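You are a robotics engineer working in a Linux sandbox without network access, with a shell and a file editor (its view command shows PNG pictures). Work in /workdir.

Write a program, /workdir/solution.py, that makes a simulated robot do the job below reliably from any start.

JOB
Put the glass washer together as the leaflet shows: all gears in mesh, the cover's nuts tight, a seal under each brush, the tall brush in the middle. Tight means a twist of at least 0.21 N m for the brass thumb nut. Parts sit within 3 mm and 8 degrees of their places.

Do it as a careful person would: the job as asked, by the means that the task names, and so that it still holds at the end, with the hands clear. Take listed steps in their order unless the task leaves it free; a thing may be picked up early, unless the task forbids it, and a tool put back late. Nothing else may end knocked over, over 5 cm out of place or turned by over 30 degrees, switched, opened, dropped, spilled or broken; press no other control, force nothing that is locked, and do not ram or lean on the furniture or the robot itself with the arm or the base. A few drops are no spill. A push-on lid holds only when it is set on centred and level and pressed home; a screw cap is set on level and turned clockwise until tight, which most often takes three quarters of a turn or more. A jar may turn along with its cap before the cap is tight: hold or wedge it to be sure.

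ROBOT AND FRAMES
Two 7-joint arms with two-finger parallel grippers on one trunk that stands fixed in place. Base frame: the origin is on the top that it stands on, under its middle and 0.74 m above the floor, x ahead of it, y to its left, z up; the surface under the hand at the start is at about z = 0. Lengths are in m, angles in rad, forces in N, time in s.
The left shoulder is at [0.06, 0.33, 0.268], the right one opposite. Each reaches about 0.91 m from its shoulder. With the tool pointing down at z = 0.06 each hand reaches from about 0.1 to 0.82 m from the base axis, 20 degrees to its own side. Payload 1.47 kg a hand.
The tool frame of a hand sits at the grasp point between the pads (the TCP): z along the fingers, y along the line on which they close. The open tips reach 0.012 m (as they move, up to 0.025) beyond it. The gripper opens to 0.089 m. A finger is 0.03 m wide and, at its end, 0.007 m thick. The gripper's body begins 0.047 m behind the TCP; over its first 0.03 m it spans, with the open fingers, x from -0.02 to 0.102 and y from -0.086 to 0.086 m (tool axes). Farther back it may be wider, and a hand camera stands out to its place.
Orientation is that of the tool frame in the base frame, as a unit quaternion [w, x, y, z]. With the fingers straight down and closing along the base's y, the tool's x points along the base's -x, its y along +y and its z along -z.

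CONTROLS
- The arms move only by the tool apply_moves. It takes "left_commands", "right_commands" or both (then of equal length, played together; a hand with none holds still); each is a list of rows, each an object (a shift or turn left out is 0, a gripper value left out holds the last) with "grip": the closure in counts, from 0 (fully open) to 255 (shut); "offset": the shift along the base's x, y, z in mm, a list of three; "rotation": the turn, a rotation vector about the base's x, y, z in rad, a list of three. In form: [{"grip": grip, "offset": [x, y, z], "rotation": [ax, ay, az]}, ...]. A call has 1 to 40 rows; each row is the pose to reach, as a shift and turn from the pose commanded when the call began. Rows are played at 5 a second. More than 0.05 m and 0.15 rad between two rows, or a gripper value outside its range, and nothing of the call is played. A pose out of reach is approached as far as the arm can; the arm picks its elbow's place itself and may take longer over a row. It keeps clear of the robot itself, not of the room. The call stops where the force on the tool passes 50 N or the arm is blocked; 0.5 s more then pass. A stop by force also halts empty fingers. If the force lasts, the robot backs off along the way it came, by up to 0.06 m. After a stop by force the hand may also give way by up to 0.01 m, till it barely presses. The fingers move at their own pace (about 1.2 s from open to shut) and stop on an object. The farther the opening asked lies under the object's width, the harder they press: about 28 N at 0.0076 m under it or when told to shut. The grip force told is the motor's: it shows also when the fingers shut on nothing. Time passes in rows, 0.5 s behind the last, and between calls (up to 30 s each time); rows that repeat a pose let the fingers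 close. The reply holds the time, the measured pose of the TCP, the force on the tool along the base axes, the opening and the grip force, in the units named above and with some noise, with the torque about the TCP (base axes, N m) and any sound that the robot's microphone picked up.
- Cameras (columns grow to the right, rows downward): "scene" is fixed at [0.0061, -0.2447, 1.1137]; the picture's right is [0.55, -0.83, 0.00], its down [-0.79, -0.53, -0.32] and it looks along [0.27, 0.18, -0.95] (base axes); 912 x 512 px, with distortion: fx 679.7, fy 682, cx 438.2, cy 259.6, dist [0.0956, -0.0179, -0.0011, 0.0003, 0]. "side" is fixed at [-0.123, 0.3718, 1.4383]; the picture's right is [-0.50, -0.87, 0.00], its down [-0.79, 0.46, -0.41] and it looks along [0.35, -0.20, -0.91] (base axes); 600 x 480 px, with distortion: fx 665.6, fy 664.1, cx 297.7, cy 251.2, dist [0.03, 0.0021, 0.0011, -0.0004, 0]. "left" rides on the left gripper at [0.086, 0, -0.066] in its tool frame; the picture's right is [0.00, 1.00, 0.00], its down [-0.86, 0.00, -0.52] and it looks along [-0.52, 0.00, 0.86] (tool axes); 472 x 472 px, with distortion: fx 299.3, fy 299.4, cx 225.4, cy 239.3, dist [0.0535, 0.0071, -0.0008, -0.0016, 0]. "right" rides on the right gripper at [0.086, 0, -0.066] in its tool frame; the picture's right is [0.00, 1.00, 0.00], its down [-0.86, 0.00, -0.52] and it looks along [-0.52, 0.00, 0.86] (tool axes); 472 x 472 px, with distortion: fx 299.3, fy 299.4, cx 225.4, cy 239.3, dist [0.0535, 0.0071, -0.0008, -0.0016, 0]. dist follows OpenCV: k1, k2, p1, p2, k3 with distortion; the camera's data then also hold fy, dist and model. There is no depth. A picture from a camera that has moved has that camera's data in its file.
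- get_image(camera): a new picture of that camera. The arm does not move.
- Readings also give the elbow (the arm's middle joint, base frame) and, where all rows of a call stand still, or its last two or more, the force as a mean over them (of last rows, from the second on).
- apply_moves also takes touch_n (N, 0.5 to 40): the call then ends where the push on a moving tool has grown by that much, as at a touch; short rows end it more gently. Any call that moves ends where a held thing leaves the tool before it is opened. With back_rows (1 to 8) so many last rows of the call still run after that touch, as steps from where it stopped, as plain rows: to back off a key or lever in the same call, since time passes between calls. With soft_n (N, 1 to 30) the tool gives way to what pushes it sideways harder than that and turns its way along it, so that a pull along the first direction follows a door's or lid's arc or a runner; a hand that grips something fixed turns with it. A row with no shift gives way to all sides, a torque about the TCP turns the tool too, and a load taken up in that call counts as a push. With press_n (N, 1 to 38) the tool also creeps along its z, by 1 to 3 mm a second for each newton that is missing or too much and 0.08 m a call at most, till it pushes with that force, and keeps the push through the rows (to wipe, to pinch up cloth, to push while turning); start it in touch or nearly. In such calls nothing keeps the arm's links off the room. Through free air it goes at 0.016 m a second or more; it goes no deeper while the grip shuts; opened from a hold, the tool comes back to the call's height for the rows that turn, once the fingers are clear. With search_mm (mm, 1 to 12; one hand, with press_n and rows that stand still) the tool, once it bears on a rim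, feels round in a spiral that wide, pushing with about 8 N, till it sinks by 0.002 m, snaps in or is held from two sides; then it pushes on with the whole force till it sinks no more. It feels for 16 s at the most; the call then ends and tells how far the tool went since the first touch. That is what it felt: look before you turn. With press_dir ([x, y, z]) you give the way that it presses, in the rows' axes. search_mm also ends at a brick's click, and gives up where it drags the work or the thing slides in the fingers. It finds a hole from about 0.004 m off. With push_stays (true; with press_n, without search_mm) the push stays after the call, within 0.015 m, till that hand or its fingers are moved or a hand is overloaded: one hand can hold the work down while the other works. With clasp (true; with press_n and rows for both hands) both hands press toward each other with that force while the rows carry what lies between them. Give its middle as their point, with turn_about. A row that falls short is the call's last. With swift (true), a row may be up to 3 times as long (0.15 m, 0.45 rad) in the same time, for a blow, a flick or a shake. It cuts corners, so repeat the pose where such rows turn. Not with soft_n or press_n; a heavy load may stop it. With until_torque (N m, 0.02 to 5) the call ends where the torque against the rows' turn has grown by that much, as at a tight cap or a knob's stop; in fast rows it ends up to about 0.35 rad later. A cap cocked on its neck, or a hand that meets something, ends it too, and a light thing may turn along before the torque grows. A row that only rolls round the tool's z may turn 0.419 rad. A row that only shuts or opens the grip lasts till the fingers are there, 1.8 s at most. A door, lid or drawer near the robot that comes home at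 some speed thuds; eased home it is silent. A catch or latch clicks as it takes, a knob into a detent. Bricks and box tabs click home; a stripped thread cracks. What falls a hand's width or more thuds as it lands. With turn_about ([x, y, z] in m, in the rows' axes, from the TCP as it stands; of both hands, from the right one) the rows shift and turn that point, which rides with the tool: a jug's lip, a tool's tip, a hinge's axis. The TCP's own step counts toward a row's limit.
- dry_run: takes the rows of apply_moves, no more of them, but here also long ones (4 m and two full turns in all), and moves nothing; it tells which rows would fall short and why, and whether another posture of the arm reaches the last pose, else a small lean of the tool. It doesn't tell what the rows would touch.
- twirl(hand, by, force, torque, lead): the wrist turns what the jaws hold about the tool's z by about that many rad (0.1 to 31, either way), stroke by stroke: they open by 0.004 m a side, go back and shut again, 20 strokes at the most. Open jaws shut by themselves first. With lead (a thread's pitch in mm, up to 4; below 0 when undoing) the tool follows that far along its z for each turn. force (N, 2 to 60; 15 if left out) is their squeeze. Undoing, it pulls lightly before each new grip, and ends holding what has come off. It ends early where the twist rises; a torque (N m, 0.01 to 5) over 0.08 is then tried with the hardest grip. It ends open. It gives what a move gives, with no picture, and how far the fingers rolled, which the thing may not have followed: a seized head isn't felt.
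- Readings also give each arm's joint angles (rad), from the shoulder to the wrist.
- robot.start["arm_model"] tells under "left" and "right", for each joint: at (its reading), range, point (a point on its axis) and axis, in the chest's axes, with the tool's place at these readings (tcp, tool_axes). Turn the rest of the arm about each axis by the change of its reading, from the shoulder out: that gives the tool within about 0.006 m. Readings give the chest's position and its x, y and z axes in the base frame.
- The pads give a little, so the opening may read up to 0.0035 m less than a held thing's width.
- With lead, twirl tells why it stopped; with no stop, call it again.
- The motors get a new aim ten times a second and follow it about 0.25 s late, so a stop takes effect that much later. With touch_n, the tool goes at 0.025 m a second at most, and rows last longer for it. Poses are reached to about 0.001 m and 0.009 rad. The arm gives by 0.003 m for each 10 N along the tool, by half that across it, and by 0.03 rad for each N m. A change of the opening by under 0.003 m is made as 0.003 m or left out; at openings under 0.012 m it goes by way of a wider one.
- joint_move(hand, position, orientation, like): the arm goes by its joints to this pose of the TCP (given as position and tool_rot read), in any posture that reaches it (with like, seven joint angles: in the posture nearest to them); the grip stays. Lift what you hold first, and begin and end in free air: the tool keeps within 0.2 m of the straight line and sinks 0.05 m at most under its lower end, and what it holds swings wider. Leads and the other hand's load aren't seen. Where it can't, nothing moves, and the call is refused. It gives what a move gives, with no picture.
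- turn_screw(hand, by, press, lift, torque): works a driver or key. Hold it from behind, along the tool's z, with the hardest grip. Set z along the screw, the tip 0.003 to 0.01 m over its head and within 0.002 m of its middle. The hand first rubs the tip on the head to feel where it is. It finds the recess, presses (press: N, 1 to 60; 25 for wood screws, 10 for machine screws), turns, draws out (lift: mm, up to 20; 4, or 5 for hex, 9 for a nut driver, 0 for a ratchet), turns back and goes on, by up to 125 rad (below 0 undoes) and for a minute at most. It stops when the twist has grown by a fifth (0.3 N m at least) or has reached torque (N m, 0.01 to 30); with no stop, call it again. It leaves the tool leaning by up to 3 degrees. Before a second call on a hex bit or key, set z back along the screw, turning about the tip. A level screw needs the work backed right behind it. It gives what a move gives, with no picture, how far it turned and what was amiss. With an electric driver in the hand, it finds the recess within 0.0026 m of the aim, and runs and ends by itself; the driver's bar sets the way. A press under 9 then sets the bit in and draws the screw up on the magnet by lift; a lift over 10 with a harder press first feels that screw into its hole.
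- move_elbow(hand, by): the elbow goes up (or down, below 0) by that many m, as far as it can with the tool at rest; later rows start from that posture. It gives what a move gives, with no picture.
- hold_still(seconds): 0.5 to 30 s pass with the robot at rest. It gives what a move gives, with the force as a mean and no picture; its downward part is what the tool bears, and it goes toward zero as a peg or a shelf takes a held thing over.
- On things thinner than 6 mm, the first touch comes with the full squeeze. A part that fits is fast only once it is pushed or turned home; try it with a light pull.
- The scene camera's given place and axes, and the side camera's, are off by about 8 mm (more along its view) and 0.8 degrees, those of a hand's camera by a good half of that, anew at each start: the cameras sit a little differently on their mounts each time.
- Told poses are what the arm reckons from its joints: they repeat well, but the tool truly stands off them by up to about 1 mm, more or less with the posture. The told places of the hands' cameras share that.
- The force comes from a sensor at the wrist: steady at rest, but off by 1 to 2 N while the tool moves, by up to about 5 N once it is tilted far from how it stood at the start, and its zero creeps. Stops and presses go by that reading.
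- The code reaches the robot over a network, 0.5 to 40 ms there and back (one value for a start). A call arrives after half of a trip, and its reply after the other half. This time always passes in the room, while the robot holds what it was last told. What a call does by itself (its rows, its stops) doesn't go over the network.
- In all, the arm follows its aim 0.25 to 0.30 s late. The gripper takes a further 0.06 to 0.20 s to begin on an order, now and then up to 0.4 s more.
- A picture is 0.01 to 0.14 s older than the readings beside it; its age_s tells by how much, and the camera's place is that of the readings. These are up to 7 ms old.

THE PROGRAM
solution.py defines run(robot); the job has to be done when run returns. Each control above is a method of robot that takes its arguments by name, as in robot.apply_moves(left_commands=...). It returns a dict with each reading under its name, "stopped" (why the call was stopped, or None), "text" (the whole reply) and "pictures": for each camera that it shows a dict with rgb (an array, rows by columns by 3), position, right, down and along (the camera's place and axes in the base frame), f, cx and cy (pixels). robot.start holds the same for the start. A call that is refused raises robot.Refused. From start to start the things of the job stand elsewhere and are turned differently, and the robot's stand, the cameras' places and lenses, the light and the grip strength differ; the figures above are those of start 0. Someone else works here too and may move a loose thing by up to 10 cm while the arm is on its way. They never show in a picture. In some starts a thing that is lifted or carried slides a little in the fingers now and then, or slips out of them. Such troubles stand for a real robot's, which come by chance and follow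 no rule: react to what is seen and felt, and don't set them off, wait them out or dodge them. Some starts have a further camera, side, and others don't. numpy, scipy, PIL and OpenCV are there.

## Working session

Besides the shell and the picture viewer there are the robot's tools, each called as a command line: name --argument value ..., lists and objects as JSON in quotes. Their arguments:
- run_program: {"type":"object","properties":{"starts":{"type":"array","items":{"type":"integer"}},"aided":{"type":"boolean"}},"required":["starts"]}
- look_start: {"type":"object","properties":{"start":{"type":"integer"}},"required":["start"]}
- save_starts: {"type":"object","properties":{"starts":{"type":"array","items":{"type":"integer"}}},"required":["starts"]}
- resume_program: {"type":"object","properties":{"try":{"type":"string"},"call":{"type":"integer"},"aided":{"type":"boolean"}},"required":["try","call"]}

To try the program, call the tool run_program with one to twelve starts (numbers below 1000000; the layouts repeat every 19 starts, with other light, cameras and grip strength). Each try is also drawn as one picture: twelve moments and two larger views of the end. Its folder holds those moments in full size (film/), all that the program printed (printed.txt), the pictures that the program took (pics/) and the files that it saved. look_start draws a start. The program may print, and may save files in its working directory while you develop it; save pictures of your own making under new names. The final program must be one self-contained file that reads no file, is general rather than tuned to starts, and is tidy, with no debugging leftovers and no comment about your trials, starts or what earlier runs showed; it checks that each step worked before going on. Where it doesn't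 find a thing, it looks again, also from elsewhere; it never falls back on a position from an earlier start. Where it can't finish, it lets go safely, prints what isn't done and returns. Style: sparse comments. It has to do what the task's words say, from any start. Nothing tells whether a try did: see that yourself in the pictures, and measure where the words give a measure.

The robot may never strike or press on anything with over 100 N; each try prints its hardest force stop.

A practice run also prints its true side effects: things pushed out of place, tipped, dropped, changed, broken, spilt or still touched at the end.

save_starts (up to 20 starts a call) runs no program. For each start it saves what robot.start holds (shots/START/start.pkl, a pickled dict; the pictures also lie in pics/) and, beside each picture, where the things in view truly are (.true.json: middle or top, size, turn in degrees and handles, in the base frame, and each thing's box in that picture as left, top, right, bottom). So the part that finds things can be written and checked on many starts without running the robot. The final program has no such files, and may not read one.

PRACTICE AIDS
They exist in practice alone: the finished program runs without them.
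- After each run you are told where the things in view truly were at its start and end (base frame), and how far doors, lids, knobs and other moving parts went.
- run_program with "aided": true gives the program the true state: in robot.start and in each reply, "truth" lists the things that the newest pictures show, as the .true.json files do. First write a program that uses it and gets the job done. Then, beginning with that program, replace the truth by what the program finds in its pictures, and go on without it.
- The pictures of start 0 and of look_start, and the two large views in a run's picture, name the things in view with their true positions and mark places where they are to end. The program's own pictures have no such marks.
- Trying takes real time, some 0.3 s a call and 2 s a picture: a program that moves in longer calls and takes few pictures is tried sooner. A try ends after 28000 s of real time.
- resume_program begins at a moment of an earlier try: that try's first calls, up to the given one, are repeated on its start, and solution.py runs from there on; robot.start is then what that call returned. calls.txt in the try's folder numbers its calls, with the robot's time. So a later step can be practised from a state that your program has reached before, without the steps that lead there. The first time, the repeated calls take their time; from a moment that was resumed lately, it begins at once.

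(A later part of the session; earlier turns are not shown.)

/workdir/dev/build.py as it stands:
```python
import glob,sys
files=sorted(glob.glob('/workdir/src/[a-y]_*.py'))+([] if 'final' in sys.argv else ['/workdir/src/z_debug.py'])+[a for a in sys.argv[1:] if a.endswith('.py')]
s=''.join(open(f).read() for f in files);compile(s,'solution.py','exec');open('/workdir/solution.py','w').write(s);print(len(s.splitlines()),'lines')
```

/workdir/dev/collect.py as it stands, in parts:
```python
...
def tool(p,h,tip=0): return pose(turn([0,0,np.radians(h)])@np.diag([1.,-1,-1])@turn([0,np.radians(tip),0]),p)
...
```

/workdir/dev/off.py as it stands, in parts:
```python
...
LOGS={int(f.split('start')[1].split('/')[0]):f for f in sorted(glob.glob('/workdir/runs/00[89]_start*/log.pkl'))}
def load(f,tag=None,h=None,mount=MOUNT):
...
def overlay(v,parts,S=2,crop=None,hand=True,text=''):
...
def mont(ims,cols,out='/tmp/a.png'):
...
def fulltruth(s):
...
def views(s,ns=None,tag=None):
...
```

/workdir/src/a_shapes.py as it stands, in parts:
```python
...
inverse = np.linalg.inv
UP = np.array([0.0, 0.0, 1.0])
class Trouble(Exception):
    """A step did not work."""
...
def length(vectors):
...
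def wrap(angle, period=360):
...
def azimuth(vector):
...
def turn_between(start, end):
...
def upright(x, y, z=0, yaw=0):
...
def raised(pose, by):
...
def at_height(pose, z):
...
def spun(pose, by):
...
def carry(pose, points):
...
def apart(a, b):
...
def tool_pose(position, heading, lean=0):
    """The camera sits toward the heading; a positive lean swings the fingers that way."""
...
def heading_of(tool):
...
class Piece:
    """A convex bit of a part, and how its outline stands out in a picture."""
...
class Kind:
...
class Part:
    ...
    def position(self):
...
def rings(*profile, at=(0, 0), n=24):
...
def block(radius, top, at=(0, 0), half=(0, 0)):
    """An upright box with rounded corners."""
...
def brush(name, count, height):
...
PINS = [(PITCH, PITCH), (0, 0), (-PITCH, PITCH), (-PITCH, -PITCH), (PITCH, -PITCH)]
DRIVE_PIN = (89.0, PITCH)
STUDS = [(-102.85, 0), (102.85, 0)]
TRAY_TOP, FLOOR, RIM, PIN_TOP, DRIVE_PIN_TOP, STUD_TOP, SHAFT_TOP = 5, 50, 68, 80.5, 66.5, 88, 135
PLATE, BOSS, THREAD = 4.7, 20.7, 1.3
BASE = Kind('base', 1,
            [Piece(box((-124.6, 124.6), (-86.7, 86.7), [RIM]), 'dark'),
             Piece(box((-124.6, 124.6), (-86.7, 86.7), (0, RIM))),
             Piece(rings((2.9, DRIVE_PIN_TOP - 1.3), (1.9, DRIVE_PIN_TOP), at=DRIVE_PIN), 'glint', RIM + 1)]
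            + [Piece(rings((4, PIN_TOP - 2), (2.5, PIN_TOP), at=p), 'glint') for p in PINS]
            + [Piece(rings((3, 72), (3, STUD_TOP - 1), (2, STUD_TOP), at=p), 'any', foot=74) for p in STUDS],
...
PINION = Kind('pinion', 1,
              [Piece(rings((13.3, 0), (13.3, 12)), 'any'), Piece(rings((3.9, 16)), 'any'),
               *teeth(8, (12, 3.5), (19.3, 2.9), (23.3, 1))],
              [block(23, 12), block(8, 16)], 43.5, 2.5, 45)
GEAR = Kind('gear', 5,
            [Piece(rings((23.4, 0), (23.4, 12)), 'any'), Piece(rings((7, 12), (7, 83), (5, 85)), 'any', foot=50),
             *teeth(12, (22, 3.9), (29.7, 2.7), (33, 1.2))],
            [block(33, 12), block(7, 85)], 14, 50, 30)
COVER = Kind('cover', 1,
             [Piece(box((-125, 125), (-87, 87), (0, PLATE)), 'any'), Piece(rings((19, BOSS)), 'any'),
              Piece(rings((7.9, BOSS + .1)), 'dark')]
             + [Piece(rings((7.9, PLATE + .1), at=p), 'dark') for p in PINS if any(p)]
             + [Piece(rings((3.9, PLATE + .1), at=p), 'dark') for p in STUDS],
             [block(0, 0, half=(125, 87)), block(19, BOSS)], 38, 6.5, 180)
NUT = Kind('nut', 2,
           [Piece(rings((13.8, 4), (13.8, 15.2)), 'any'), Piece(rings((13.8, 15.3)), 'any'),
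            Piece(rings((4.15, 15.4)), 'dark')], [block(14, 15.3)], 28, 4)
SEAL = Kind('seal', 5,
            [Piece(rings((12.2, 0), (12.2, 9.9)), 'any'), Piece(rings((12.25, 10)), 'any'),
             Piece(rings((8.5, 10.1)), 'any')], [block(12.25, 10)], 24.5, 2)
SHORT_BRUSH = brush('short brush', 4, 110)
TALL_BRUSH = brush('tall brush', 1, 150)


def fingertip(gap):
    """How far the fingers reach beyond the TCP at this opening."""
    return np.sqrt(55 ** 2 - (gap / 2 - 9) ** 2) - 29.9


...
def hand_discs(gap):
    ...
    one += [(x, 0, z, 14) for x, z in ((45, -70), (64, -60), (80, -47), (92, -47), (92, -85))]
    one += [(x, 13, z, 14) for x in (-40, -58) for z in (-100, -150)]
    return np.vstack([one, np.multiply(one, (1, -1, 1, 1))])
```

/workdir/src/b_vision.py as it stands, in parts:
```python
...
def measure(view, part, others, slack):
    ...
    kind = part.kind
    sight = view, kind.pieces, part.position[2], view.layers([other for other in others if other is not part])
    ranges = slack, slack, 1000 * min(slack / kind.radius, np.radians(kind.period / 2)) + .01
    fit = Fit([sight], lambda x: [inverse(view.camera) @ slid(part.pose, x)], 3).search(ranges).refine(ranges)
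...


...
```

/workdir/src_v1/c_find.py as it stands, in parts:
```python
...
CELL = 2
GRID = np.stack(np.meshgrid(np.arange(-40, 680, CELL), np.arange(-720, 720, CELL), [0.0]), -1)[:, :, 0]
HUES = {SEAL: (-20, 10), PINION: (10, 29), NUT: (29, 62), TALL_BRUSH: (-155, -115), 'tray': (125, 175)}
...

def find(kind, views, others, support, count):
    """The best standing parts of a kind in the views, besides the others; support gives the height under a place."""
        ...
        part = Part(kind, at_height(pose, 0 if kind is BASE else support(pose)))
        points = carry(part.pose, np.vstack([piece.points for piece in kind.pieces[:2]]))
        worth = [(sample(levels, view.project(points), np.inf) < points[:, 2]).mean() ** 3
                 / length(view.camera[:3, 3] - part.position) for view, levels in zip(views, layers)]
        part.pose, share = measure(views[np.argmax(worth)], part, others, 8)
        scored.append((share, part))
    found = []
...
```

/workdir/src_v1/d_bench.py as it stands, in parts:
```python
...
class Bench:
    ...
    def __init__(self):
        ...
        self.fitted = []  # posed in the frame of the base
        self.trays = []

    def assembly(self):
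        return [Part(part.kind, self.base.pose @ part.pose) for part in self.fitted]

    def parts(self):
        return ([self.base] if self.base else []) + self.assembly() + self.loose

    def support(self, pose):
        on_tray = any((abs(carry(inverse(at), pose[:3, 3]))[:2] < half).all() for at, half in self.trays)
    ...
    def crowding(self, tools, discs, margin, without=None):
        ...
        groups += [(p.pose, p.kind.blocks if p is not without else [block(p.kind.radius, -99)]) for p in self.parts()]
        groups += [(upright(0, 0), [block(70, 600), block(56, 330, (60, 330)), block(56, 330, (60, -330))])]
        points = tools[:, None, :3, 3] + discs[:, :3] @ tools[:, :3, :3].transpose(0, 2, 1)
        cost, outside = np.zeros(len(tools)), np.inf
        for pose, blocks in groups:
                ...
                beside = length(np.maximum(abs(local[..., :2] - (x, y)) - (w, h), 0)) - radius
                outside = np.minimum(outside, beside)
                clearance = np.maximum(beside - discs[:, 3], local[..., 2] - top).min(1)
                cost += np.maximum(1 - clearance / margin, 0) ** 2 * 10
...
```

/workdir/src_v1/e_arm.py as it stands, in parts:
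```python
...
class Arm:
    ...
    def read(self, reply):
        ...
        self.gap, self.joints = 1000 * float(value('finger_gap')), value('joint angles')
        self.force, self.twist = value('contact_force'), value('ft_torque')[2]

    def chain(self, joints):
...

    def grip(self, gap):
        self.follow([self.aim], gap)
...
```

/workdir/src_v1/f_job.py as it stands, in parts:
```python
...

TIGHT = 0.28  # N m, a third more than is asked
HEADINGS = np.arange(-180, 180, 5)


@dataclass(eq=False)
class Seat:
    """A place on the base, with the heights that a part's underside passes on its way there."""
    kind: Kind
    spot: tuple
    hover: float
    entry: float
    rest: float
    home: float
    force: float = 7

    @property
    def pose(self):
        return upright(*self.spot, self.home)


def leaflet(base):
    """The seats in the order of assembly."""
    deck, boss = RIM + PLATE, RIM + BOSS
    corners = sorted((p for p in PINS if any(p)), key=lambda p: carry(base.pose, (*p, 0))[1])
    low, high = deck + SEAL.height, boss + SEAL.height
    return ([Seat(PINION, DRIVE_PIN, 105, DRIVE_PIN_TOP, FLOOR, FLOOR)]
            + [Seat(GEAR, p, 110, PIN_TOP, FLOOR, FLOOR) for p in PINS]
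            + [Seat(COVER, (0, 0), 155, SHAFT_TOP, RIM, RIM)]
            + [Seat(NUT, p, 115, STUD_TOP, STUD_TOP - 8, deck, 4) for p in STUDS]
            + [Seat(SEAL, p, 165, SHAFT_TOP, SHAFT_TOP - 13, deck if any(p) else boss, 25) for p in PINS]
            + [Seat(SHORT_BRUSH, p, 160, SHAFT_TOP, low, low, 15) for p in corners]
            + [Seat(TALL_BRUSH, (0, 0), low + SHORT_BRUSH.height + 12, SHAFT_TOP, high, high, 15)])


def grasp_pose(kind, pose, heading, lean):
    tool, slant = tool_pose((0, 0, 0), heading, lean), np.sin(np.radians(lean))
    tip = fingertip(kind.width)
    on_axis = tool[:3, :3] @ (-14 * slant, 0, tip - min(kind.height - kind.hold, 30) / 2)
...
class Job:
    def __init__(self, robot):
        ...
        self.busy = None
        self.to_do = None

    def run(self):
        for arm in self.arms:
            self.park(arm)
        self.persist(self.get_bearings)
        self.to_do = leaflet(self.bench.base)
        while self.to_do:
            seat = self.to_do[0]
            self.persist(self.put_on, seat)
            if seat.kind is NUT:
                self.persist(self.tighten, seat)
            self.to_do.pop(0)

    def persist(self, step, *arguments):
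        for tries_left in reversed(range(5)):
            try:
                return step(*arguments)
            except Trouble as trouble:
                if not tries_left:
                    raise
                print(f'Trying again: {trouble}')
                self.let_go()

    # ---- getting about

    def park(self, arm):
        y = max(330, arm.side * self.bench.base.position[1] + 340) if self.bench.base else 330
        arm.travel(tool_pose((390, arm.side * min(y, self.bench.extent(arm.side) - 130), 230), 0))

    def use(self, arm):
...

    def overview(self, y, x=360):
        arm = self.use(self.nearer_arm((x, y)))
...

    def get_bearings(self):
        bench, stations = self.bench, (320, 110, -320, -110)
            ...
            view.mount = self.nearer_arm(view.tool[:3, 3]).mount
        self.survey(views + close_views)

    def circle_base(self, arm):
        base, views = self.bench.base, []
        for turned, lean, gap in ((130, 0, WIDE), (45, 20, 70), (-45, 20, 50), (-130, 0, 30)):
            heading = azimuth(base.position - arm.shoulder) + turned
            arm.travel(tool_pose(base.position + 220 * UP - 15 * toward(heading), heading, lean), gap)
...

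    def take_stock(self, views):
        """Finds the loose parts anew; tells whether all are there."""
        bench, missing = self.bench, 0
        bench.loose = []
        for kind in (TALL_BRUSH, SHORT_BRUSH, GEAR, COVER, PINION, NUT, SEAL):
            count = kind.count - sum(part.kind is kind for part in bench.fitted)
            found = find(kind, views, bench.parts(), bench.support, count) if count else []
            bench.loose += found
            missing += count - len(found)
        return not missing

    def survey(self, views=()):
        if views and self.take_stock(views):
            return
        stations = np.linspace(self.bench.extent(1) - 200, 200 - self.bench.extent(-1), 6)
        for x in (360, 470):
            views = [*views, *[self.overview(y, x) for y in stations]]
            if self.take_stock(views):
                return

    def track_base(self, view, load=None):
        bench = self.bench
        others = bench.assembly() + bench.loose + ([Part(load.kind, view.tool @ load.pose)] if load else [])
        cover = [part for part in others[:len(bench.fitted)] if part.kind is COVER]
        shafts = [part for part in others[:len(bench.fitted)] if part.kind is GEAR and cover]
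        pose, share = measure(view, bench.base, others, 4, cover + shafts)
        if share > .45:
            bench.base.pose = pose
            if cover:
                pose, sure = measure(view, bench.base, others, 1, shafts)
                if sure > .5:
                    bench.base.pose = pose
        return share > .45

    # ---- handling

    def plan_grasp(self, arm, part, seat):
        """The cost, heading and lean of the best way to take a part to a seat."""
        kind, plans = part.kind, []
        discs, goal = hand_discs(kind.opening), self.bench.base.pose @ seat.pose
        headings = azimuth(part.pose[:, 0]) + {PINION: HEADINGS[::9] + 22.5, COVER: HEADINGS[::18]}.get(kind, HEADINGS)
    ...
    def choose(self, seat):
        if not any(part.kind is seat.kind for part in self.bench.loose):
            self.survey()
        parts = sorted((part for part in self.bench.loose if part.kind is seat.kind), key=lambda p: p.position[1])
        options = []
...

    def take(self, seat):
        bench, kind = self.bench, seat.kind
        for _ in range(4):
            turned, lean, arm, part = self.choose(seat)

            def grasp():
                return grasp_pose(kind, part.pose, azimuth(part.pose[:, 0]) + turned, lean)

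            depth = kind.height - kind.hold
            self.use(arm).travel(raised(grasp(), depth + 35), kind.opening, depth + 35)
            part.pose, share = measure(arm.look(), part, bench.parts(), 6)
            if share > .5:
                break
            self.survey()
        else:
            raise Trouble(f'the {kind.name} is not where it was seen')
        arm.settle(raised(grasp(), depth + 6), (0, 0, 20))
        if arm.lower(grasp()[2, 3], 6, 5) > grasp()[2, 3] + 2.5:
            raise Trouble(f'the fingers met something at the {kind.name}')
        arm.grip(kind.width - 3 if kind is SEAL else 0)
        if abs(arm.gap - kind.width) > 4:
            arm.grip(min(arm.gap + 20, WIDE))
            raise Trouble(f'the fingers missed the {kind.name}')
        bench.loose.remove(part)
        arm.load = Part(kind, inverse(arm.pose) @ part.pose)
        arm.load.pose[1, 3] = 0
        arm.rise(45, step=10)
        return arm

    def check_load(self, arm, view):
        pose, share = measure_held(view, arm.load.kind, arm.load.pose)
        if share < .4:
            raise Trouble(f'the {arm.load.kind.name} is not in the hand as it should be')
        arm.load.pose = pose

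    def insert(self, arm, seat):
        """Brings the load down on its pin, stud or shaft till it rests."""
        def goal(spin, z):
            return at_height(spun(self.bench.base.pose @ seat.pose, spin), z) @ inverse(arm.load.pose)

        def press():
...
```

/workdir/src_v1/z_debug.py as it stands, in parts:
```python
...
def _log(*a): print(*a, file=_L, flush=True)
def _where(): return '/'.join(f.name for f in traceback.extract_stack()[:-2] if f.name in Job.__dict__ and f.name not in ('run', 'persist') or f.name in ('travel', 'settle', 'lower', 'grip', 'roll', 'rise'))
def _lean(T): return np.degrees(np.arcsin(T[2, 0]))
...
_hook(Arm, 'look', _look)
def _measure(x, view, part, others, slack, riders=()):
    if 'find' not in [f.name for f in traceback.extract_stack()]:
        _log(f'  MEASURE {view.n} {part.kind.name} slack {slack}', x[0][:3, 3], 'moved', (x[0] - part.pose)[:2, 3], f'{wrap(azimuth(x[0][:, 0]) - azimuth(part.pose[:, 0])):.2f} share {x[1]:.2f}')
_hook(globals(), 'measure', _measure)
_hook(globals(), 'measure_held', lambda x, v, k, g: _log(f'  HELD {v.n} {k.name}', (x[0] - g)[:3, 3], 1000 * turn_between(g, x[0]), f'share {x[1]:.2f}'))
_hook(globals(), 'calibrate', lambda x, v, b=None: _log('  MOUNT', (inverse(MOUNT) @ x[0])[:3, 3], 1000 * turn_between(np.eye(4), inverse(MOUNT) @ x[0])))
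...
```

View /tmp/a.png

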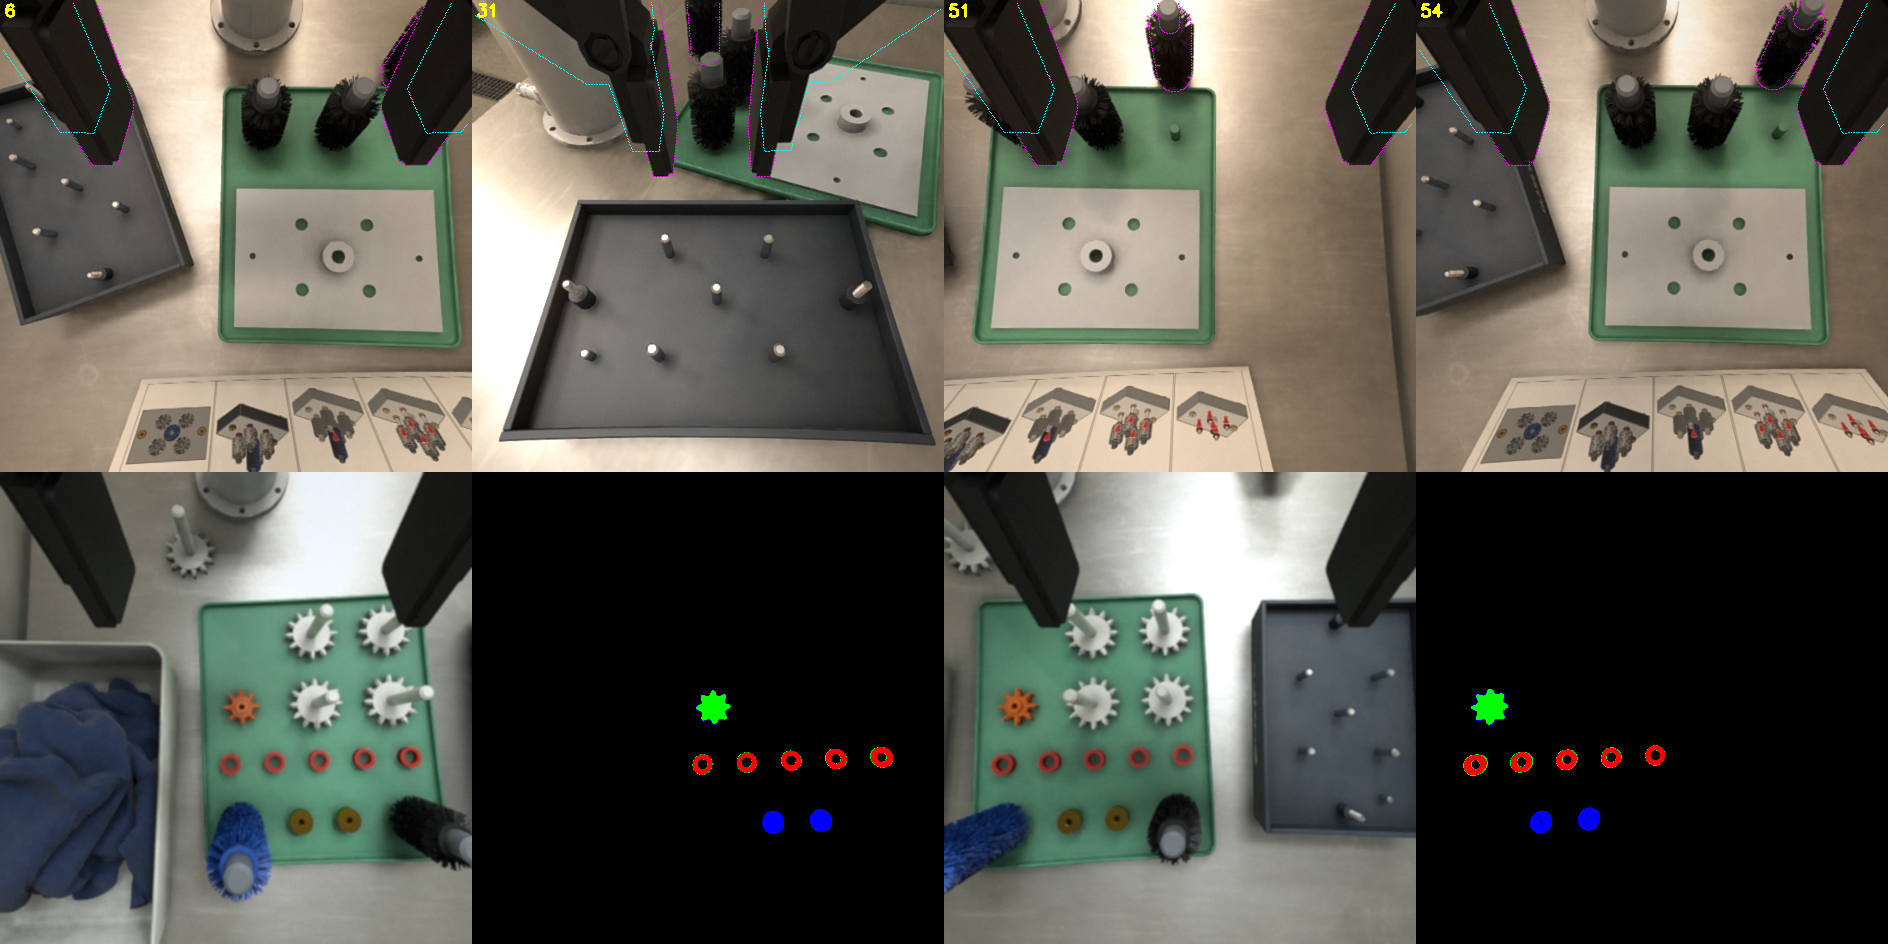

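```bash
cd /workdir && python - <<'EOF'
import re
def sub(f,*pairs):
    s=open(f).read()
    for a,b in zip(pairs[::2],pairs[1::2]):
        assert a in s,a
        s=s.replace(a,b)
    open(f,'w').write(s)
sub('src/a_shapes.py',"""TALL_BRUSH = brush('tall brush', 1, 150)
""","""TALL_BRUSH = brush('tall brush', 1, 150)
LOOSE_KINDS = TALL_BRUSH, SHORT_BRUSH, GEAR, COVER, PINION, NUT, SEAL
STUD = Kind('stud', 2, [Piece(rings((3, 72), (3, STUD_TOP - 1), (2, STUD_TOP)), 'any', foot=75),
                        Piece(rings((2, STUD_TOP)), 'any', STUD_TOP + .1)], [block(3, STUD_TOP)])
SHAFT = Kind('shaft', 5, [Piece(rings((7, 95), (7, SHAFT_TOP - 2), (5, SHAFT_TOP)), 'any', foot=105)],
             [block(7, SHAFT_TOP)])
""","""    one += [(x, 13, z, 14) for x in (-40, -58) for z in (-100, -150)]
""","""    one += [(x, 13, z, 14) for x in (-40, -58) for z in (-100, -150)] + [(0, 15, -200, 48)]
""")
sub('src/c_find.py',"np.arange(-40, 680, CELL), np.arange(-720, 720, CELL)","np.arange(-100, 700, CELL), np.arange(-800, 800, CELL)",
"""def find(kind, views""","""def sighting(part, views, layers, others, slack):
    \"\"\"Measures a part in the two views that show most of it; no share if none shows it well.\"\"\"
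    points = carry(part.pose, np.vstack([piece.points for piece in part.kind.pieces[:2]]))
    shown = [(sample(levels, view.project(points), np.inf) < points[:, 2]).mean() for view, levels in zip(views, layers)]
    worth = [seen ** 3 / length(view.camera[:3, 3] - part.position) for view, seen in zip(views, shown)]
    pose, share = max((measure(views[k], part, others, slack) for k in np.argsort(worth)[-2:]
                       if worth[k] >= .6 * max(worth)), key=lambda result: result[1])
    return pose, share, max(shown)


def find(kind, views""","""        points = carry(part.pose, np.vstack([piece.points for piece in kind.pieces[:2]]))
        worth = [(sample(levels, view.project(points), np.inf) < points[:, 2]).mean() ** 3
                 / length(view.camera[:3, 3] - part.position) for view, levels in zip(views, layers)]
        part.pose, share = measure(views[np.argmax(worth)], part, others, 8)
""","""        part.pose, share, _ = sighting(part, views, layers, others, 10)
""","Measures a part in the two views that show most of it; no share if none shows it well.","Measures a part in the views that show it best; gives its pose, how well it matches and how much shows.")
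sub('src/d_bench.py',"""        self.trays = []

""","""        self.trays = []
        self.furniture = []

    def mark_leaflet(self, cover):
        \"\"\"The leaflet leans back from just behind the cover's tray, with the wall behind it.\"\"\"
        steps = [block(0, top, (215 + top / 2.2, 0), (120, 270)) for top in range(60, 361, 60)]
        self.furniture = [(upright(*cover.position[:2]), steps + [block(0, 600, (500, 0), (190, 1500))])]

""","""        groups += [(upright(0, 0), [block(70, 600), block(56, 330, (60, 330)), block(56, 330, (60, -330))])]
""","""        groups += [(upright(0, 0), [block(70, 600), block(56, 330, (60, 330)), block(56, 330, (60, -330))])]
        groups += self.furniture
""","""                outside = np.minimum(outside, beside)
""","""                outside = np.minimum(outside, beside) if top < 0 or w < 100 else outside
""")
EOF
cat > /tmp/t.py <<'EOF'
exec(open('/workdir/dev/off.py').read())
ims=[]
for v in views(22,tag='insert').values():
    if v.n<300: continue
    base=v.parts[0];k=STUD if v.load.kind is NUT else SHAFT
    P=min([Part(k,base.pose@upright(*p)) for p in (STUDS if k is STUD else PINS)],key=lambda p:apart(p.pose,v.tool))
    O=[p for p in v.parts[1:] if apart(p.pose,P.pose)>10]+[Part(v.load.kind,v.tool@v.load.pose)]
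    P.pose,sh=measure(v,P,O,3.5)
    C=[p for p in v.parts if p.kind is COVER][0];c,s2=measure(v,C,v.parts+O[-1:],6)
    print(v.n,v.hand,k.name,P.position,'%.2f'%sh,'cover',c[:2,3],'%.2f %.2f'%(azimuth(c[:,0]),s2))
    if v.n in(311,351,456,529): ims.append(overlay(v,[P],8,(P.position+UP*(k.height-7),400),False))
mont(ims,4)
EOF
export OMP_NUM_THREADS=1 OPENBLAS_NUM_THREADS=1; time python /tmp/t.py
```

```text
311 right stud [417.72 162.98   0.  ] 0.76 cover [321.72 126.81] 20.14 0.97
316 right stud [417.85 163.18   0.  ] 0.71 cover [319.58 126.18] 20.13 0.95
321 right stud [417.75 162.97   0.  ] 0.68 cover [319.5  126.03] 20.13 0.96
326 right stud [417.69 162.87   0.  ] 0.71 cover [319.5  125.89] 20.15 0.96
331 right stud [417.93 162.76   0.  ] 0.67 cover [319.71 125.85] 20.14 0.94
351 right stud [417.82 162.99   0.  ] 0.75 cover [321.77 126.84] 20.12 0.96
456 left stud [224.64  92.53   0.  ] 0.71 cover [322.11 127.59] 20.09 0.87
461 left stud [224.54  92.58   0.  ] 0.57 cover [322.19 127.6 ] 20.02 0.89
466 left stud [224.61  92.41   0.  ] 0.69 cover [322.13 127.57] 20.08 0.89
529 right shaft [296.46  75.33   0.  ] 0.82 cover [321.51 126.83] 20.22 0.94
542 right shaft [296.07  74.3    0.  ] 0.61 cover [321.97 126.99] 20.22 0.95
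547 right shaft [294.04  72.71   0.  ] 0.36 cover [321.69 126.62] 20.21 0.95
560 right shaft [293.9   72.42   0.  ] 0.49 cover [321.74 126.92] 20.22 0.95
581 right shaft [293.78  72.31   0.  ] 0.50 cover [321.59 126.81] 20.19 0.94
real	0m2.585s
user	0m2.357s
sys	0m0.296s
```

View /tmp/a.png

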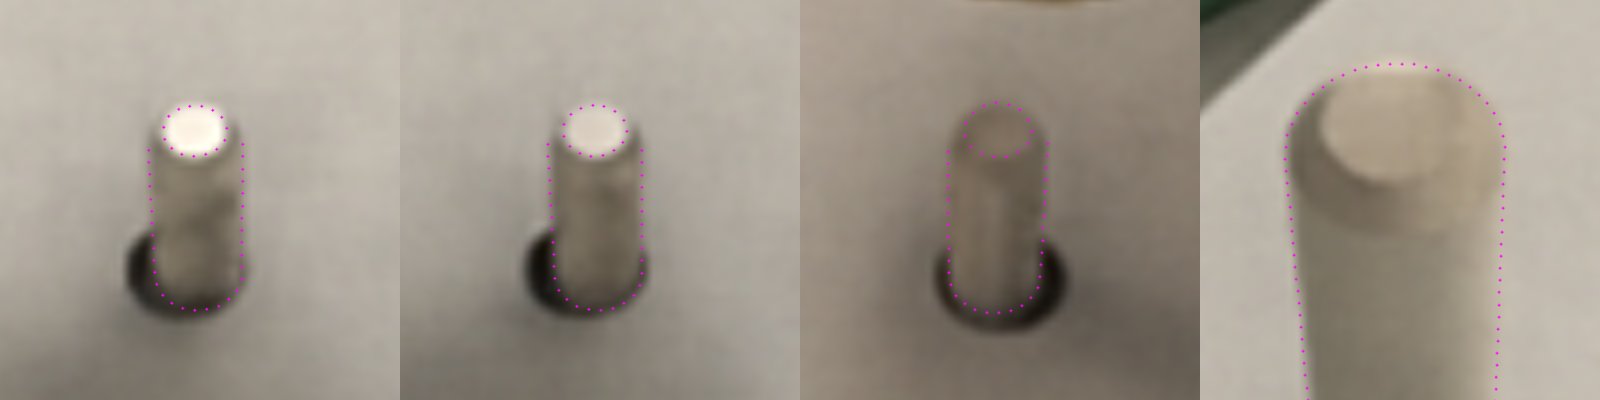

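```bash
cd /workdir && cat > dev/ed.py <<'EOF'
def sub(f,*pairs):
    f='/workdir/src/'+f if '/' not in f else f
    s=open(f).read()
    for a,b in zip(pairs[::2],pairs[1::2]):
        assert a in s,a
        s=s.replace(a,b)
    open(f,'w').write(s)
def between(f,a,b,new):
    f='/workdir/src/'+f if '/' not in f else f
    s=open(f).read();i=s.index(a);j=s.index(b,i) if b else len(s)
    open(f,'w').write(s[:i]+new+s[j:])
EOF
python - <<'EOF'
exec(open('dev/ed.py').read())
sub('a_shapes.py',"""SHAFT = Kind('shaft', 5, [Piece(rings((7, 95), (7, SHAFT_TOP - 2), (5, SHAFT_TOP)), 'any', foot=105)],
             [block(7, SHAFT_TOP)])""","""SHAFT = Kind('shaft', 5, [Piece(rings((7, 95), (7, SHAFT_TOP - 3), (4.2, SHAFT_TOP)), 'any', foot=105),
                          Piece(rings((4.2, SHAFT_TOP)), 'any', SHAFT_TOP + .1)], [block(7, SHAFT_TOP)])""",
"(7, 83), (5, 85)","(7, 82), (4.2, 85)")
sub('b_vision.py',"""    sight = view, kind.pieces, part.position[2], view.layers([other for other in others if other is not part])
""","""    reach = apart(part.pose, view.camera) + kind.radius
    before = [other for other in others if other is not part and apart(other.pose, view.camera) - other.kind.radius < reach]
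    sight = view, kind.pieces, part.position[2], view.layers(before)
""")
sub('e_arm.py',"""        self.force, self.twist = value('contact_force'), value('ft_torque')[2]
""","""        self.force, self.twist, self.squeeze = value('contact_force'), value('ft_torque')[2], value('grip_force')
""","""    def grip(self, gap):""","""    def feel_for_hole(self):
        self.follow([self.aim] * 2, press_n=8, press_dir=[0, 0, -1], search_mm=4)
        self.aim = self.pose

    def grip(self, gap):""")
between('f_job.py','TIGHT =','def grasp_pose','''TIGHT = 0.28  # N m, a third more than is asked
FORK = 18.5   # an opening that straddles a shaft
HEADINGS = np.arange(-180, 180, 5)


@dataclass(eq=False)
class Seat:
    """A place on the base, with the heights that a part's underside passes on its way there."""
    kind: Kind
    spot: tuple
    hover: float
    entry: float
    rest: float
    home: float
    guide: Kind = None
    part: Part = None

    @property
    def pose(self):
        return upright(*self.spot, self.home)


def leaflet(base):
    """The seats in the order of assembly."""
    deck, boss = RIM + PLATE, RIM + BOSS
    corners = sorted((p for p in PINS if any(p)), key=lambda p: carry(base.pose, (*p, 0))[1])
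    low, high = deck + SEAL.height, boss + SEAL.height
    return ([Seat(PINION, DRIVE_PIN, 105, DRIVE_PIN_TOP, FLOOR, FLOOR)]
            + [Seat(GEAR, p, 110, PIN_TOP, FLOOR, FLOOR) for p in PINS]
            + [Seat(COVER, (0, 0), 155, SHAFT_TOP, RIM, RIM)]
            + [Seat(NUT, p, 115, STUD_TOP, STUD_TOP - 9, deck, STUD) for p in STUDS]
            + [Seat(SEAL, p, 165, SHAFT_TOP, SHAFT_TOP - 13, deck if any(p) else boss, SHAFT) for p in PINS]
            + [Seat(SHORT_BRUSH, p, 170, SHAFT_TOP, low, low, SHAFT) for p in corners]
            + [Seat(TALL_BRUSH, (0, 0), low + SHORT_BRUSH.height + 15, SHAFT_TOP, high, high, SHAFT)])


''')
between('f_job.py','    def run(self):','    # ---- getting about','''    def run(self):
        for arm in self.arms:
            self.persist(self.park, arm)
        self.persist(self.get_bearings)
        self.to_do = leaflet(self.bench.base)
        while self.to_do:
            self.persist(self.fit, self.to_do[0])
            self.to_do.pop(0)

    def persist(self, step, *arguments):
        for attempt in range(7):
            try:
                if attempt and self.to_do:
                    self.recover()
                return step(*arguments)
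            except Trouble as trouble:
                print(f'Setback: {trouble}')
        raise Trouble('too many setbacks')

    def fit(self, seat):
        if not seat.part:
            self.put_on(seat)
        if seat.kind is NUT:
            self.tighten(seat)
        if seat.kind is SEAL:
            self.push_home(seat)

''')
between('f_job.py','    def overview','    def get_bearings','''    def overview(self, y, x=360, lean=25):
        arm = self.use(self.nearer_arm((x, y)))
        arm.travel(tool_pose((x, y, 275 + lean), 0, lean), WIDE)
        view = arm.look()
        if arm.mount is MOUNT:
            view.mount = arm.mount = calibrate([view])[0]
        return view

''')
sub('f_job.py',"""        self.survey(views + close_views)
""","""        self.survey(views + close_views)
        covers = [part for part in bench.loose if part.kind is COVER]
        if not covers:
            raise Trouble('the cover is not in sight')
        bench.mark_leaflet(covers[0])
""","self.to_do = None","self.to_do = []")
between('f_job.py','    def take_stock','    # ---- handling','''    def take_stock(self, views):
        """Strikes off the loose parts that are gone, and looks for those that are missing."""
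        bench = self.bench
        for part in list(bench.loose):
            others = [other for other in bench.parts() if other is not part]
            _, share, shown = sighting(part, views[-1:], [views[-1].layers(others)], others, 4)
            if shown > .9 and share < .45:
                bench.loose.remove(part)
        for kind in LOOSE_KINDS:
            if bench.missing(kind):
                bench.loose += find(kind, views, bench.parts(), bench.support, bench.missing(kind))

    def survey(self, views=(), near=None):
        """Looks from more and more places, till all parts are found."""
        bench, views = self.bench, list(views)
        across = np.linspace(bench.extent(1) - 190, 190 - bench.extent(-1), 6)
        stations = [(y, x, lean) for x, lean in ((290, 0), (360, 25), (470, 25)) for y in across]
        if near is not None:
            stations.sort(key=lambda s: np.hypot(s[0] - near[1], s[1] + 4 * s[2] - 90 - near[0]))
        if views:
            self.take_stock(views)
        for station in stations:
            if views and not any(map(bench.missing, LOOSE_KINDS)):
                break
            views.append(self.overview(*station))
            self.take_stock(views[-3:])

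    def sight_seat(self, view, seat, load):
        """Where a seat is now."""
        bench = self.bench
        others = bench.assembly() + bench.loose + [Part(load.kind, view.tool @ load.pose)]
        if seat.guide:
            guide = Part(seat.guide, bench.base.pose @ upright(*seat.spot))
            pose, share = measure(view, guide, [p for p in others if p.kind is not GEAR or apart(p.pose, guide.pose) > 9], 3)
            if share > .6:
                return at_height(pose, seat.home)
        elif seat.kind is not COVER:
            pose, share = measure(view, bench.base, others, 5)
            if share < .5:
                raise Trouble('the base is not where it was')
            bench.base.pose = pose
        return bench.base.pose @ seat.pose

''')
sub('d_bench.py',"""    def support(self, pose):""","""    def missing(self, kind):
        return kind.count - sum(part.kind is kind for part in self.fitted + self.loose)

    def support(self, pose):""","""        self.furniture = []
""","""        self.furniture = []
        self.vacated = []
""")
between('f_job.py','    def take(self, seat):',None,'''    def take(self, seat):
        bench, kind = self.bench, seat.kind
        turned, lean, arm, part = self.choose(seat)

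        def grasp():
            return grasp_pose(kind, part.pose, azimuth(part.pose[:, 0]) + turned, lean)

        above = kind.height - kind.hold + 30
        self.use(arm).travel(raised(grasp(), above), kind.opening, above)
        part.pose, share = measure(arm.look(), part, bench.parts(), 6)
        bench.loose.remove(part)
        if share < .5:
            raise Trouble(f'the {kind.name} is not where it was seen')
        arm.settle(raised(grasp(), above - 5), (0, 0, 20))
        if arm.lower(grasp()[2, 3], 5, 5) > grasp()[2, 3] + 2.5:
            raise Trouble(f'the fingers met something at the {kind.name}')
        arm.grip(22 if kind is SEAL else 0)
        if abs(arm.gap - kind.width) > 4 or arm.squeeze < .8:
            raise Trouble(f'the fingers missed the {kind.name}')
        arm.load = Part(kind, inverse(arm.pose) @ part.pose)
        arm.load.pose[1, 3] = 0
        if kind not in (SHORT_BRUSH, TALL_BRUSH):
            bench.vacated.append(part.pose)
        arm.rise(45, step=10)
        return arm

    def check_load(self, arm, view):
        load = arm.load
        lever = max(length(load.position) - 15, load.kind.radius)
        slid_down = measure_held(view, load, (0, 10, 3000 / lever), (.05, 5, 3))
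        anyhow = measure_held(view, load, (5, 16, 8000 / lever), (3, 8, 200))
        pose, share = slid_down if slid_down[1] > anyhow[1] - .12 else anyhow
        if share < .5:
            raise Trouble(f'the {load.kind.name} is not in the hand as it should be')
        load.pose = pose

    def insert(self, arm, seat):
        """Brings the load down on its pin, stud or shaft till it rests; gives its pose at home."""
        kind, place = seat.kind, self.bench.base.pose @ seat.pose

        def goal(spin, z):
            return at_height(spun(place, spin), z) @ inverse(arm.load.pose)

        def press():
            return arm.lower(goal(spin, seat.rest - 7)[2, 3], 25 if kind is SEAL else 11) - goal(spin, 0)[2, 3]

        spins = (0, 180) if kind is COVER else HEADINGS
        spin = spins[self.easiest(arm, [goal(s, seat.home) for s in spins], hand_discs(arm.gap + 8),
                                  seat.hover - seat.home)[1]]
        arm.travel(goal(spin, seat.hover), dip=seat.hover - seat.home)
        for _ in range(3):
            view = arm.look()
            self.check_load(arm, view)
            place = self.sight_seat(view, seat, arm.load)
            arm.settle(goal(spin, seat.entry + 7), arm.load.position)
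            z = press()
            if z > seat.entry - 4.5 and kind is not SEAL:
                arm.feel_for_hole()
                z = press()
            for wiggle in (7, -14):
                if kind is GEAR and seat.rest + 6 < z < seat.rest + 18:
                    arm.line(spun(raised(arm.aim, 2), wiggle))
                    z = press()
            if z < seat.rest + 2 and (z > seat.rest - 4 or kind is SEAL):
                return spun(place, spin)
            arm.rise(seat.hover - z, step=10)
        raise Trouble(f'the {kind.name} does not go on')

    def put_on(self, seat):
        arm, kind = self.take(seat), seat.kind
        place = self.insert(arm, seat)
        arm.grip(kind.width + 8)
        arm.load = None
        seat.part = Part(kind, inverse(self.bench.base.pose) @ place)
        self.bench.fitted.append(seat.part)
        arm.rise(max(kind.height, seat.entry - seat.rest + 7) - kind.hold + 10, step=15)

    def feel(self, seat, force):
        """Presses on a nut or seal with forked fingers; gives how far above home it then is."""
        arm, top = self.busy, seat.kind.height + fingertip(FORK)
        home = raised(self.bench.base.pose @ seat.part.pose, top)
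        if apart(arm.aim, home) < 4 and arm.aim[2, 2] < -.997 and arm.aim[2, 3] > seat.rest + top:
            arm.settle(at_height(tool_pose(home[:3, 3], heading_of(arm.aim)), seat.entry + top), (0, 0, 20))
        else:
            tools = [tool_pose(home[:3, 3], heading) for heading in HEADINGS]
            _, best, arm = min(((*self.easiest(one, tools, hand_discs(36), 60), one) for one in self.arms),
                               key=lambda option: option[0] - 3 * (option[2] is self.busy))
            self.use(arm).travel(at_height(tools[best], seat.entry + top), dip=seat.entry - seat.home)
        arm.grip(FORK)
        excess = arm.lower(home[2, 3] - 4 - .3 * force, force, 5) - home[2, 3]
        if excess < -4:
            self.bench.fitted.remove(seat.part)
            seat.part = None
            raise Trouble(f'the {seat.kind.name} is not on its seat')
        return excess

    def push_home(self, seat):
        excess = self.feel(seat, 36)
        self.busy.rise(seat.entry - seat.home - excess + 5, step=20)
        if excess > 1.5:
            raise Trouble('the seal does not go home')

    def stroke(self, arm):
        """How far the hand may roll to either side of where it is."""
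        ends = []
        for way in (1, -1):
            joints, costs = arm.joints[None], []
            for angle in range(0, 131, 10):
                tool = spun(arm.aim, way * angle)[None]
                joints = arm.solve(joints, tool, 2)[0]
                costs.append(arm.strain(joints)[0] + self.bench.crowding(raised(tool, -6), hand_discs(36), 5)[0])
            ends.append(way * 10 * (np.cumprod(np.array(costs) < costs[0] + 3).sum() - 1))
        return ends

    def screw_down(self, arm, lowest):
        """Turns the nut between the fingers clockwise, stroke by stroke; tells whether it got tight."""
        def roll(by, step, sink=0, **options):
            shares = np.linspace(0, 1, int(abs(by) / step) + 2)[1:]
            return arm.follow([raised(spun(arm.aim, by * s), -sink * s) for s in shares], **options)

        middle = heading_of(arm.aim)
        first, last = self.stroke(arm)
        for _ in range(25):
            roll(first - wrap(heading_of(arm.aim) - middle), 23)
            slack = arm.twist
            arm.grip(NUT.width - 4)
            if abs(arm.gap - NUT.width) > 3.5 or arm.squeeze < 5:
                raise Trouble('the fingers missed the nut')
            if roll(last - first, 12, min(THREAD * (first - last) / 360, arm.aim[2, 3] - lowest), until_torque=.08):
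                arm.grip(0)
                for _ in range(15):
                    roll(-2, 3)
                    if arm.twist - slack > TIGHT:
                        return True
            arm.grip(NUT.width + 8)
        return False

    def tighten(self, seat):
        excess = self.feel(seat, 4)
        arm, lowest = self.busy, seat.home + NUT.hold + fingertip(NUT.width)
        arm.rise(4)
        arm.grip(NUT.width + 8)
        arm.lower(lowest + excess, 5, 5)
        tight = self.screw_down(arm, lowest)
        arm.grip(NUT.width + 8)
        arm.rise(25, step=15)
        excess = self.feel(seat, 4)
        arm.rise(20)
        if not tight or excess > 1.5:
            raise Trouble('the nut does not get tight')

    # ---- setbacks

    def set_down(self, arm):
        """Stands the load where another part stood before."""
        bench, load = self.bench, arm.load
        discs = arm.discs()
        places = sorted(bench.vacated, key=lambda at: bench.crowding(
            raised(at, 15)[None], np.array([(0, 0, 0, load.kind.radius)]), 30)[0] + apart(at, arm.pose) / 100)
        spins = (0, 180) if load.kind is COVER else HEADINGS
        tools = [spun(places[0], spin) @ inverse(load.pose) for spin in spins]
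        tool = tools[self.easiest(arm, tools, discs, 40)[1]]
        arm.travel(raised(tool, 40), dip=40)
        arm.lower(tool[2, 3] - 10, 5)
        bench.loose.append(Part(load.kind, tool @ load.pose))

    def let_go(self):
        arm = self.busy
        if arm.load and arm.gap > 5 and arm.squeeze > .8:
            self.set_down(arm)
        arm.load = None
        if arm.squeeze > .8:
            arm.grip(min(arm.gap + 10, WIDE))
        arm.rise(np.clip(210 - arm.aim[2, 3], 15, 110), step=20)

    def recover(self):
        near = self.busy.pose[:3, 3]
        self.let_go()
        self.survey(near=near)

    def stand_clear(self):
        if self.busy:
            self.let_go()
            self.park(self.busy)


def run(robot):
    job = Job(robot)
    try:
        job.run()
    except Trouble:
        print('Not done:', ', '.join(seat.kind.name for seat in job.to_do) or 'any of the assembly')
    try:
        job.stand_clear()
    except Trouble as trouble:
        print(f'The hands are not clear: {trouble}')
''')
sub('f_job.py',"""        if not any(part.kind is seat.kind for part in self.bench.loose):
            self.survey()
""","")
sub('z_debug.py',"def _measure(x, view, part, others, slack, riders=()):\n    if 'find' not in","def _measure(x, view, part, others, slack):\n    if 'sighting' not in",
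"lambda x, v, k, g: _log(f'  HELD {v.n} {k.name}', (x[0] - g)[:3, 3], 1000 * turn_between(g, x[0]),","lambda x, v, l, *a: _log(f'  HELD {v.n} {l.kind.name}', (x[0] - l.pose)[:3, 3], (1000 * turn_between(l.pose, x[0])).round(),",
"'rise'))","'rise', 'feel_for_hole'))")
EOF
cat > /tmp/t.py <<'EOF'
exec(open('/workdir/dev/off.py').read())
S=[(s,list(views(s).values())[:12 if s>20 else 4]) for s in (19,20,22,26,33,35)]+[(s,load(f,'survey base')) for s,f in sorted(LOGS.items()) if s in (0,1,2,4,5,8,10,11,15,16)]
_s=sighting
for s,V in S:
    t=time.time()
    for h in ('left','right'):
        W=[v for v in V if v.hand==h]
        if s in(19,20): W[0].mount=MOUNT;m=calibrate([W[0]])[0]
        else: m=MOUNTS.get((s,h),W[-1].mount)
        for v in W: v.mount=m
    j=Job.__new__(Job);b=j.bench=Bench();b.trays=find_trays(V);b.base=find(BASE,V,[],b.support,1)[0]
    T=fulltruth(s);R={}
    def sighting(part,*a):
        r=_s(part,*a);d=min([apart(r[0],q.pose) for q in T if q.kind is part.kind]+[999]);R.setdefault(part.kind.name[:2],[]).append((d<6,r[1],r[0][:2,3]));return r
    j.take_stock(V)
    print(s,'missing',[k.name for k in LOOSE_KINDS if b.missing(k)],*[f"{k} {min([x[1] for x in r if x[0]],default=0):.2f}"+''.join('/%.2f'%x[1]+('(%d,%d)'%tuple(x[2]) if x[1]>.48 else '') for x in r if not x[0] and x[1]>.38) for k,r in R.items()],end=' ')
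    R={};n=len(b.loose);lo=[]
    for v in V[:4]:
        for p in b.loose:
            O=[o for o in b.parts() if o is not p];_,sh,shown=_s(p,[v],[v.layers(O)],O,4)
            if shown>.9: lo.append((round(sh,2),p.kind.name[:2]))
    print('| low',*['%.2f%s'%x for x in sorted(lo)[:3]],'%.0fs'%(time.time()-t),flush=True);sighting=_s
EOF
export OMP_NUM_THREADS=1 OPENBLAS_NUM_THREADS=1; time python /tmp/t.py
```

```text
19 missing [] ta 0.84 sh 0.63 ge 0.68/0.42/0.41/0.46/0.43/0.43/0.40 co 0.99/0.58(388,353)/0.52(408,338)/0.56(391,316) pi 0.86 nu 0.85 se 0.82/0.86(388,-402) | low 0.63pi 0.63sh 0.65ge 11s
20 missing [] ta 0.82 sh 0.63 ge 0.63/0.38/0.42/0.41/0.39 co 0.99/0.49(440,334)/0.53(420,351)/0.54(421,320) pi 0.81 nu 0.83 se 0.77/0.80(406,-375) | low 0.62ge 0.63sh 0.65ge 10s
22 missing ['short brush'] ta 0.74 sh 0.67 ge 0.68/0.49(417,-47)/0.48(416,-53)/0.43 co 0.99/0.54(398,408)/0.47/0.54(399,445) pi 0.72 nu 0.80 se 0.78/0.87(458,-280) | low 0.62pi 0.65sh 0.67sh 17s
26 missing [] ta 0.69 sh 0.57 ge 0.66/0.50(237,-275)/0.52(238,-274)/0.49(408,-106)/0.46/0.54(321,-119)/0.54(321,-119)/0.45/0.45/0.39/0.40 co 0.99/0.67(399,348)/0.60(416,369)/0.67(397,386) pi 0.85 nu 0.76 se 0.78/0.76(446,-341) | low 0.63sh 0.65ge 0.66ge 17s
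33 missing ['short brush'] ta 0.82 sh 0.57 ge 0.64/0.49(328,-60)/0.53(330,-54)/0.44/0.52(235,-123)/0.51(236,-124)/0.44/0.49(263,7)/0.46/0.47 co 0.99/0.58(381,477)/0.49(460,-453)/0.51(422,-453)/0.55(480,-453) pi 0.73 nu 0.88 se 0.78 | low 0.61pi 0.64ge 0.65ge 17s
35 missing ['short brush'] ta 0.66 sh 0.00 ge 0.64/0.46/0.45/0.43/0.39/0.41/0.41/0.40/0.39 co 0.99/0.55(414,240)/0.56(414,203)/0.48(433,220) pi 0.80 nu 0.83 se 0.80/0.80(402,-499) | low 0.63sh 0.66ta 0.68ge 17s
0 missing [] ta 0.81 sh 0.69 ge 0.71/0.39/0.43/0.46/0.52(225,-156)/0.47 co 0.99/0.55(387,316)/0.54(384,358)/0.48(405,339) pi 0.75 nu 0.81 se 0.83/0.87(388,-401) | low 0.62sh 0.66ge 0.66ge 18s
1 missing [] ta 0.80 sh 0.74 ge 0.71/0.50(348,-151)/0.49(348,-150)/0.46/0.42/0.47/0.49(269,-157)/0.50(605,268)/0.39 co 0.99/0.65(420,350)/0.48/0.60(418,313)/0.54(457,332) pi 0.74 nu 0.82 se 0.80/0.88(408,-376) | low 0.62sh 0.63ge 0.67ge 18s
2 missing [] ta 0.79 sh 0.64 ge 0.59/0.46/0.50(375,-157)/0.44/0.43/0.42/0.43/0.45/0.40 co 0.99/0.61(408,324)/0.59(408,289)/0.53(427,306) pi 0.69 nu 0.80 se 0.80/0.88(412,-386) | low 0.64ge 0.64sh 0.66pi 18s
4 missing [] ta 0.76 sh 0.65/0.47 ge 0.66/0.73(168,-446)/0.73(168,-446)/0.63(275,-213)/0.64(275,-213)/0.52(228,-231)/0.44/0.39/0.42 co 0.99/0.66(364,255)/0.61(383,276)/0.63(363,296)/0.44 pi 0.72 nu 0.88 se 0.81/0.49(619,397) | low 0.63ge 0.66sh 0.67sh 18s
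5 missing [] ta 0.67 sh 0.70 ge 0.60/0.39/0.49(249,-251)/0.44/0.41/0.43/0.42/0.42 co 0.99/0.55(418,233)/0.47/0.54(420,192)/0.43 pi 0.78 nu 0.83 se 0.81/0.80(441,-471) | low 0.67ta 0.68ge 0.68ge 18s
8 missing [] ta 0.67 sh 0.64 ge 0.70/0.49(370,-163)/0.51(370,-164)/0.47/0.51(260,-164)/0.46/0.48/0.42 co 0.99/0.55(399,305)/0.51(418,325)/0.55(400,345)/0.42 pi 0.71 nu 0.81 se 0.80/0.88(427,-395) | low 0.64sh 0.64sh 0.67ge 18s
10 missing [] ta 0.83 sh 0.60 ge 0.71/0.50(326,-108)/0.54(319,-108)/0.50(235,-109)/0.46/0.40/0.43/0.53(148,-305)/0.52(143,-311)/0.43 co 0.99/0.59(365,388)/0.57(365,351)/0.52(385,371)/0.54(347,-520) pi 0.67 nu 0.81 se 0.79/0.41/0.84(348,-344) | low 0.55sh 0.58pi 0.66ge 18s
11 missing [] ta 0.78 sh 0.68 ge 0.58/0.39/0.41/0.51(620,168)/0.49(620,168) co 0.99/0.55(395,378)/0.55(401,338)/0.50(417,361) pi 0.69 nu 0.83 se 0.82/0.87(397,-389) | low 0.60sh 0.62ge 0.64ge 17s
15 missing [] ta 0.77 sh 0.71/0.39 ge 0.64/0.40/0.38/0.39/0.44 co 0.99/0.57(362,325)/0.46/0.49(346,-580)/0.56(359,288) pi 0.62 nu 0.82 se 0.80/0.48/0.83(361,-381) | low 0.61sh 0.62pi 0.64sh 17s
16 missing ['short brush'] ta 0.75 sh 0.00 ge 0.62/0.39/0.41/0.42/0.43/0.49(216,-344)/0.53(210,-344)/0.41/0.46/0.42/0.43 co 0.99/0.51(414,240)/0.58(414,202)/0.52(433,220) pi 0.92 nu 0.85 se 0.83/0.90(400,-500) | low 0.64sh 0.66ge 0.66ge 17s
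real	4m33.212s
user	4m21.880s
sys	0m18.756s
```

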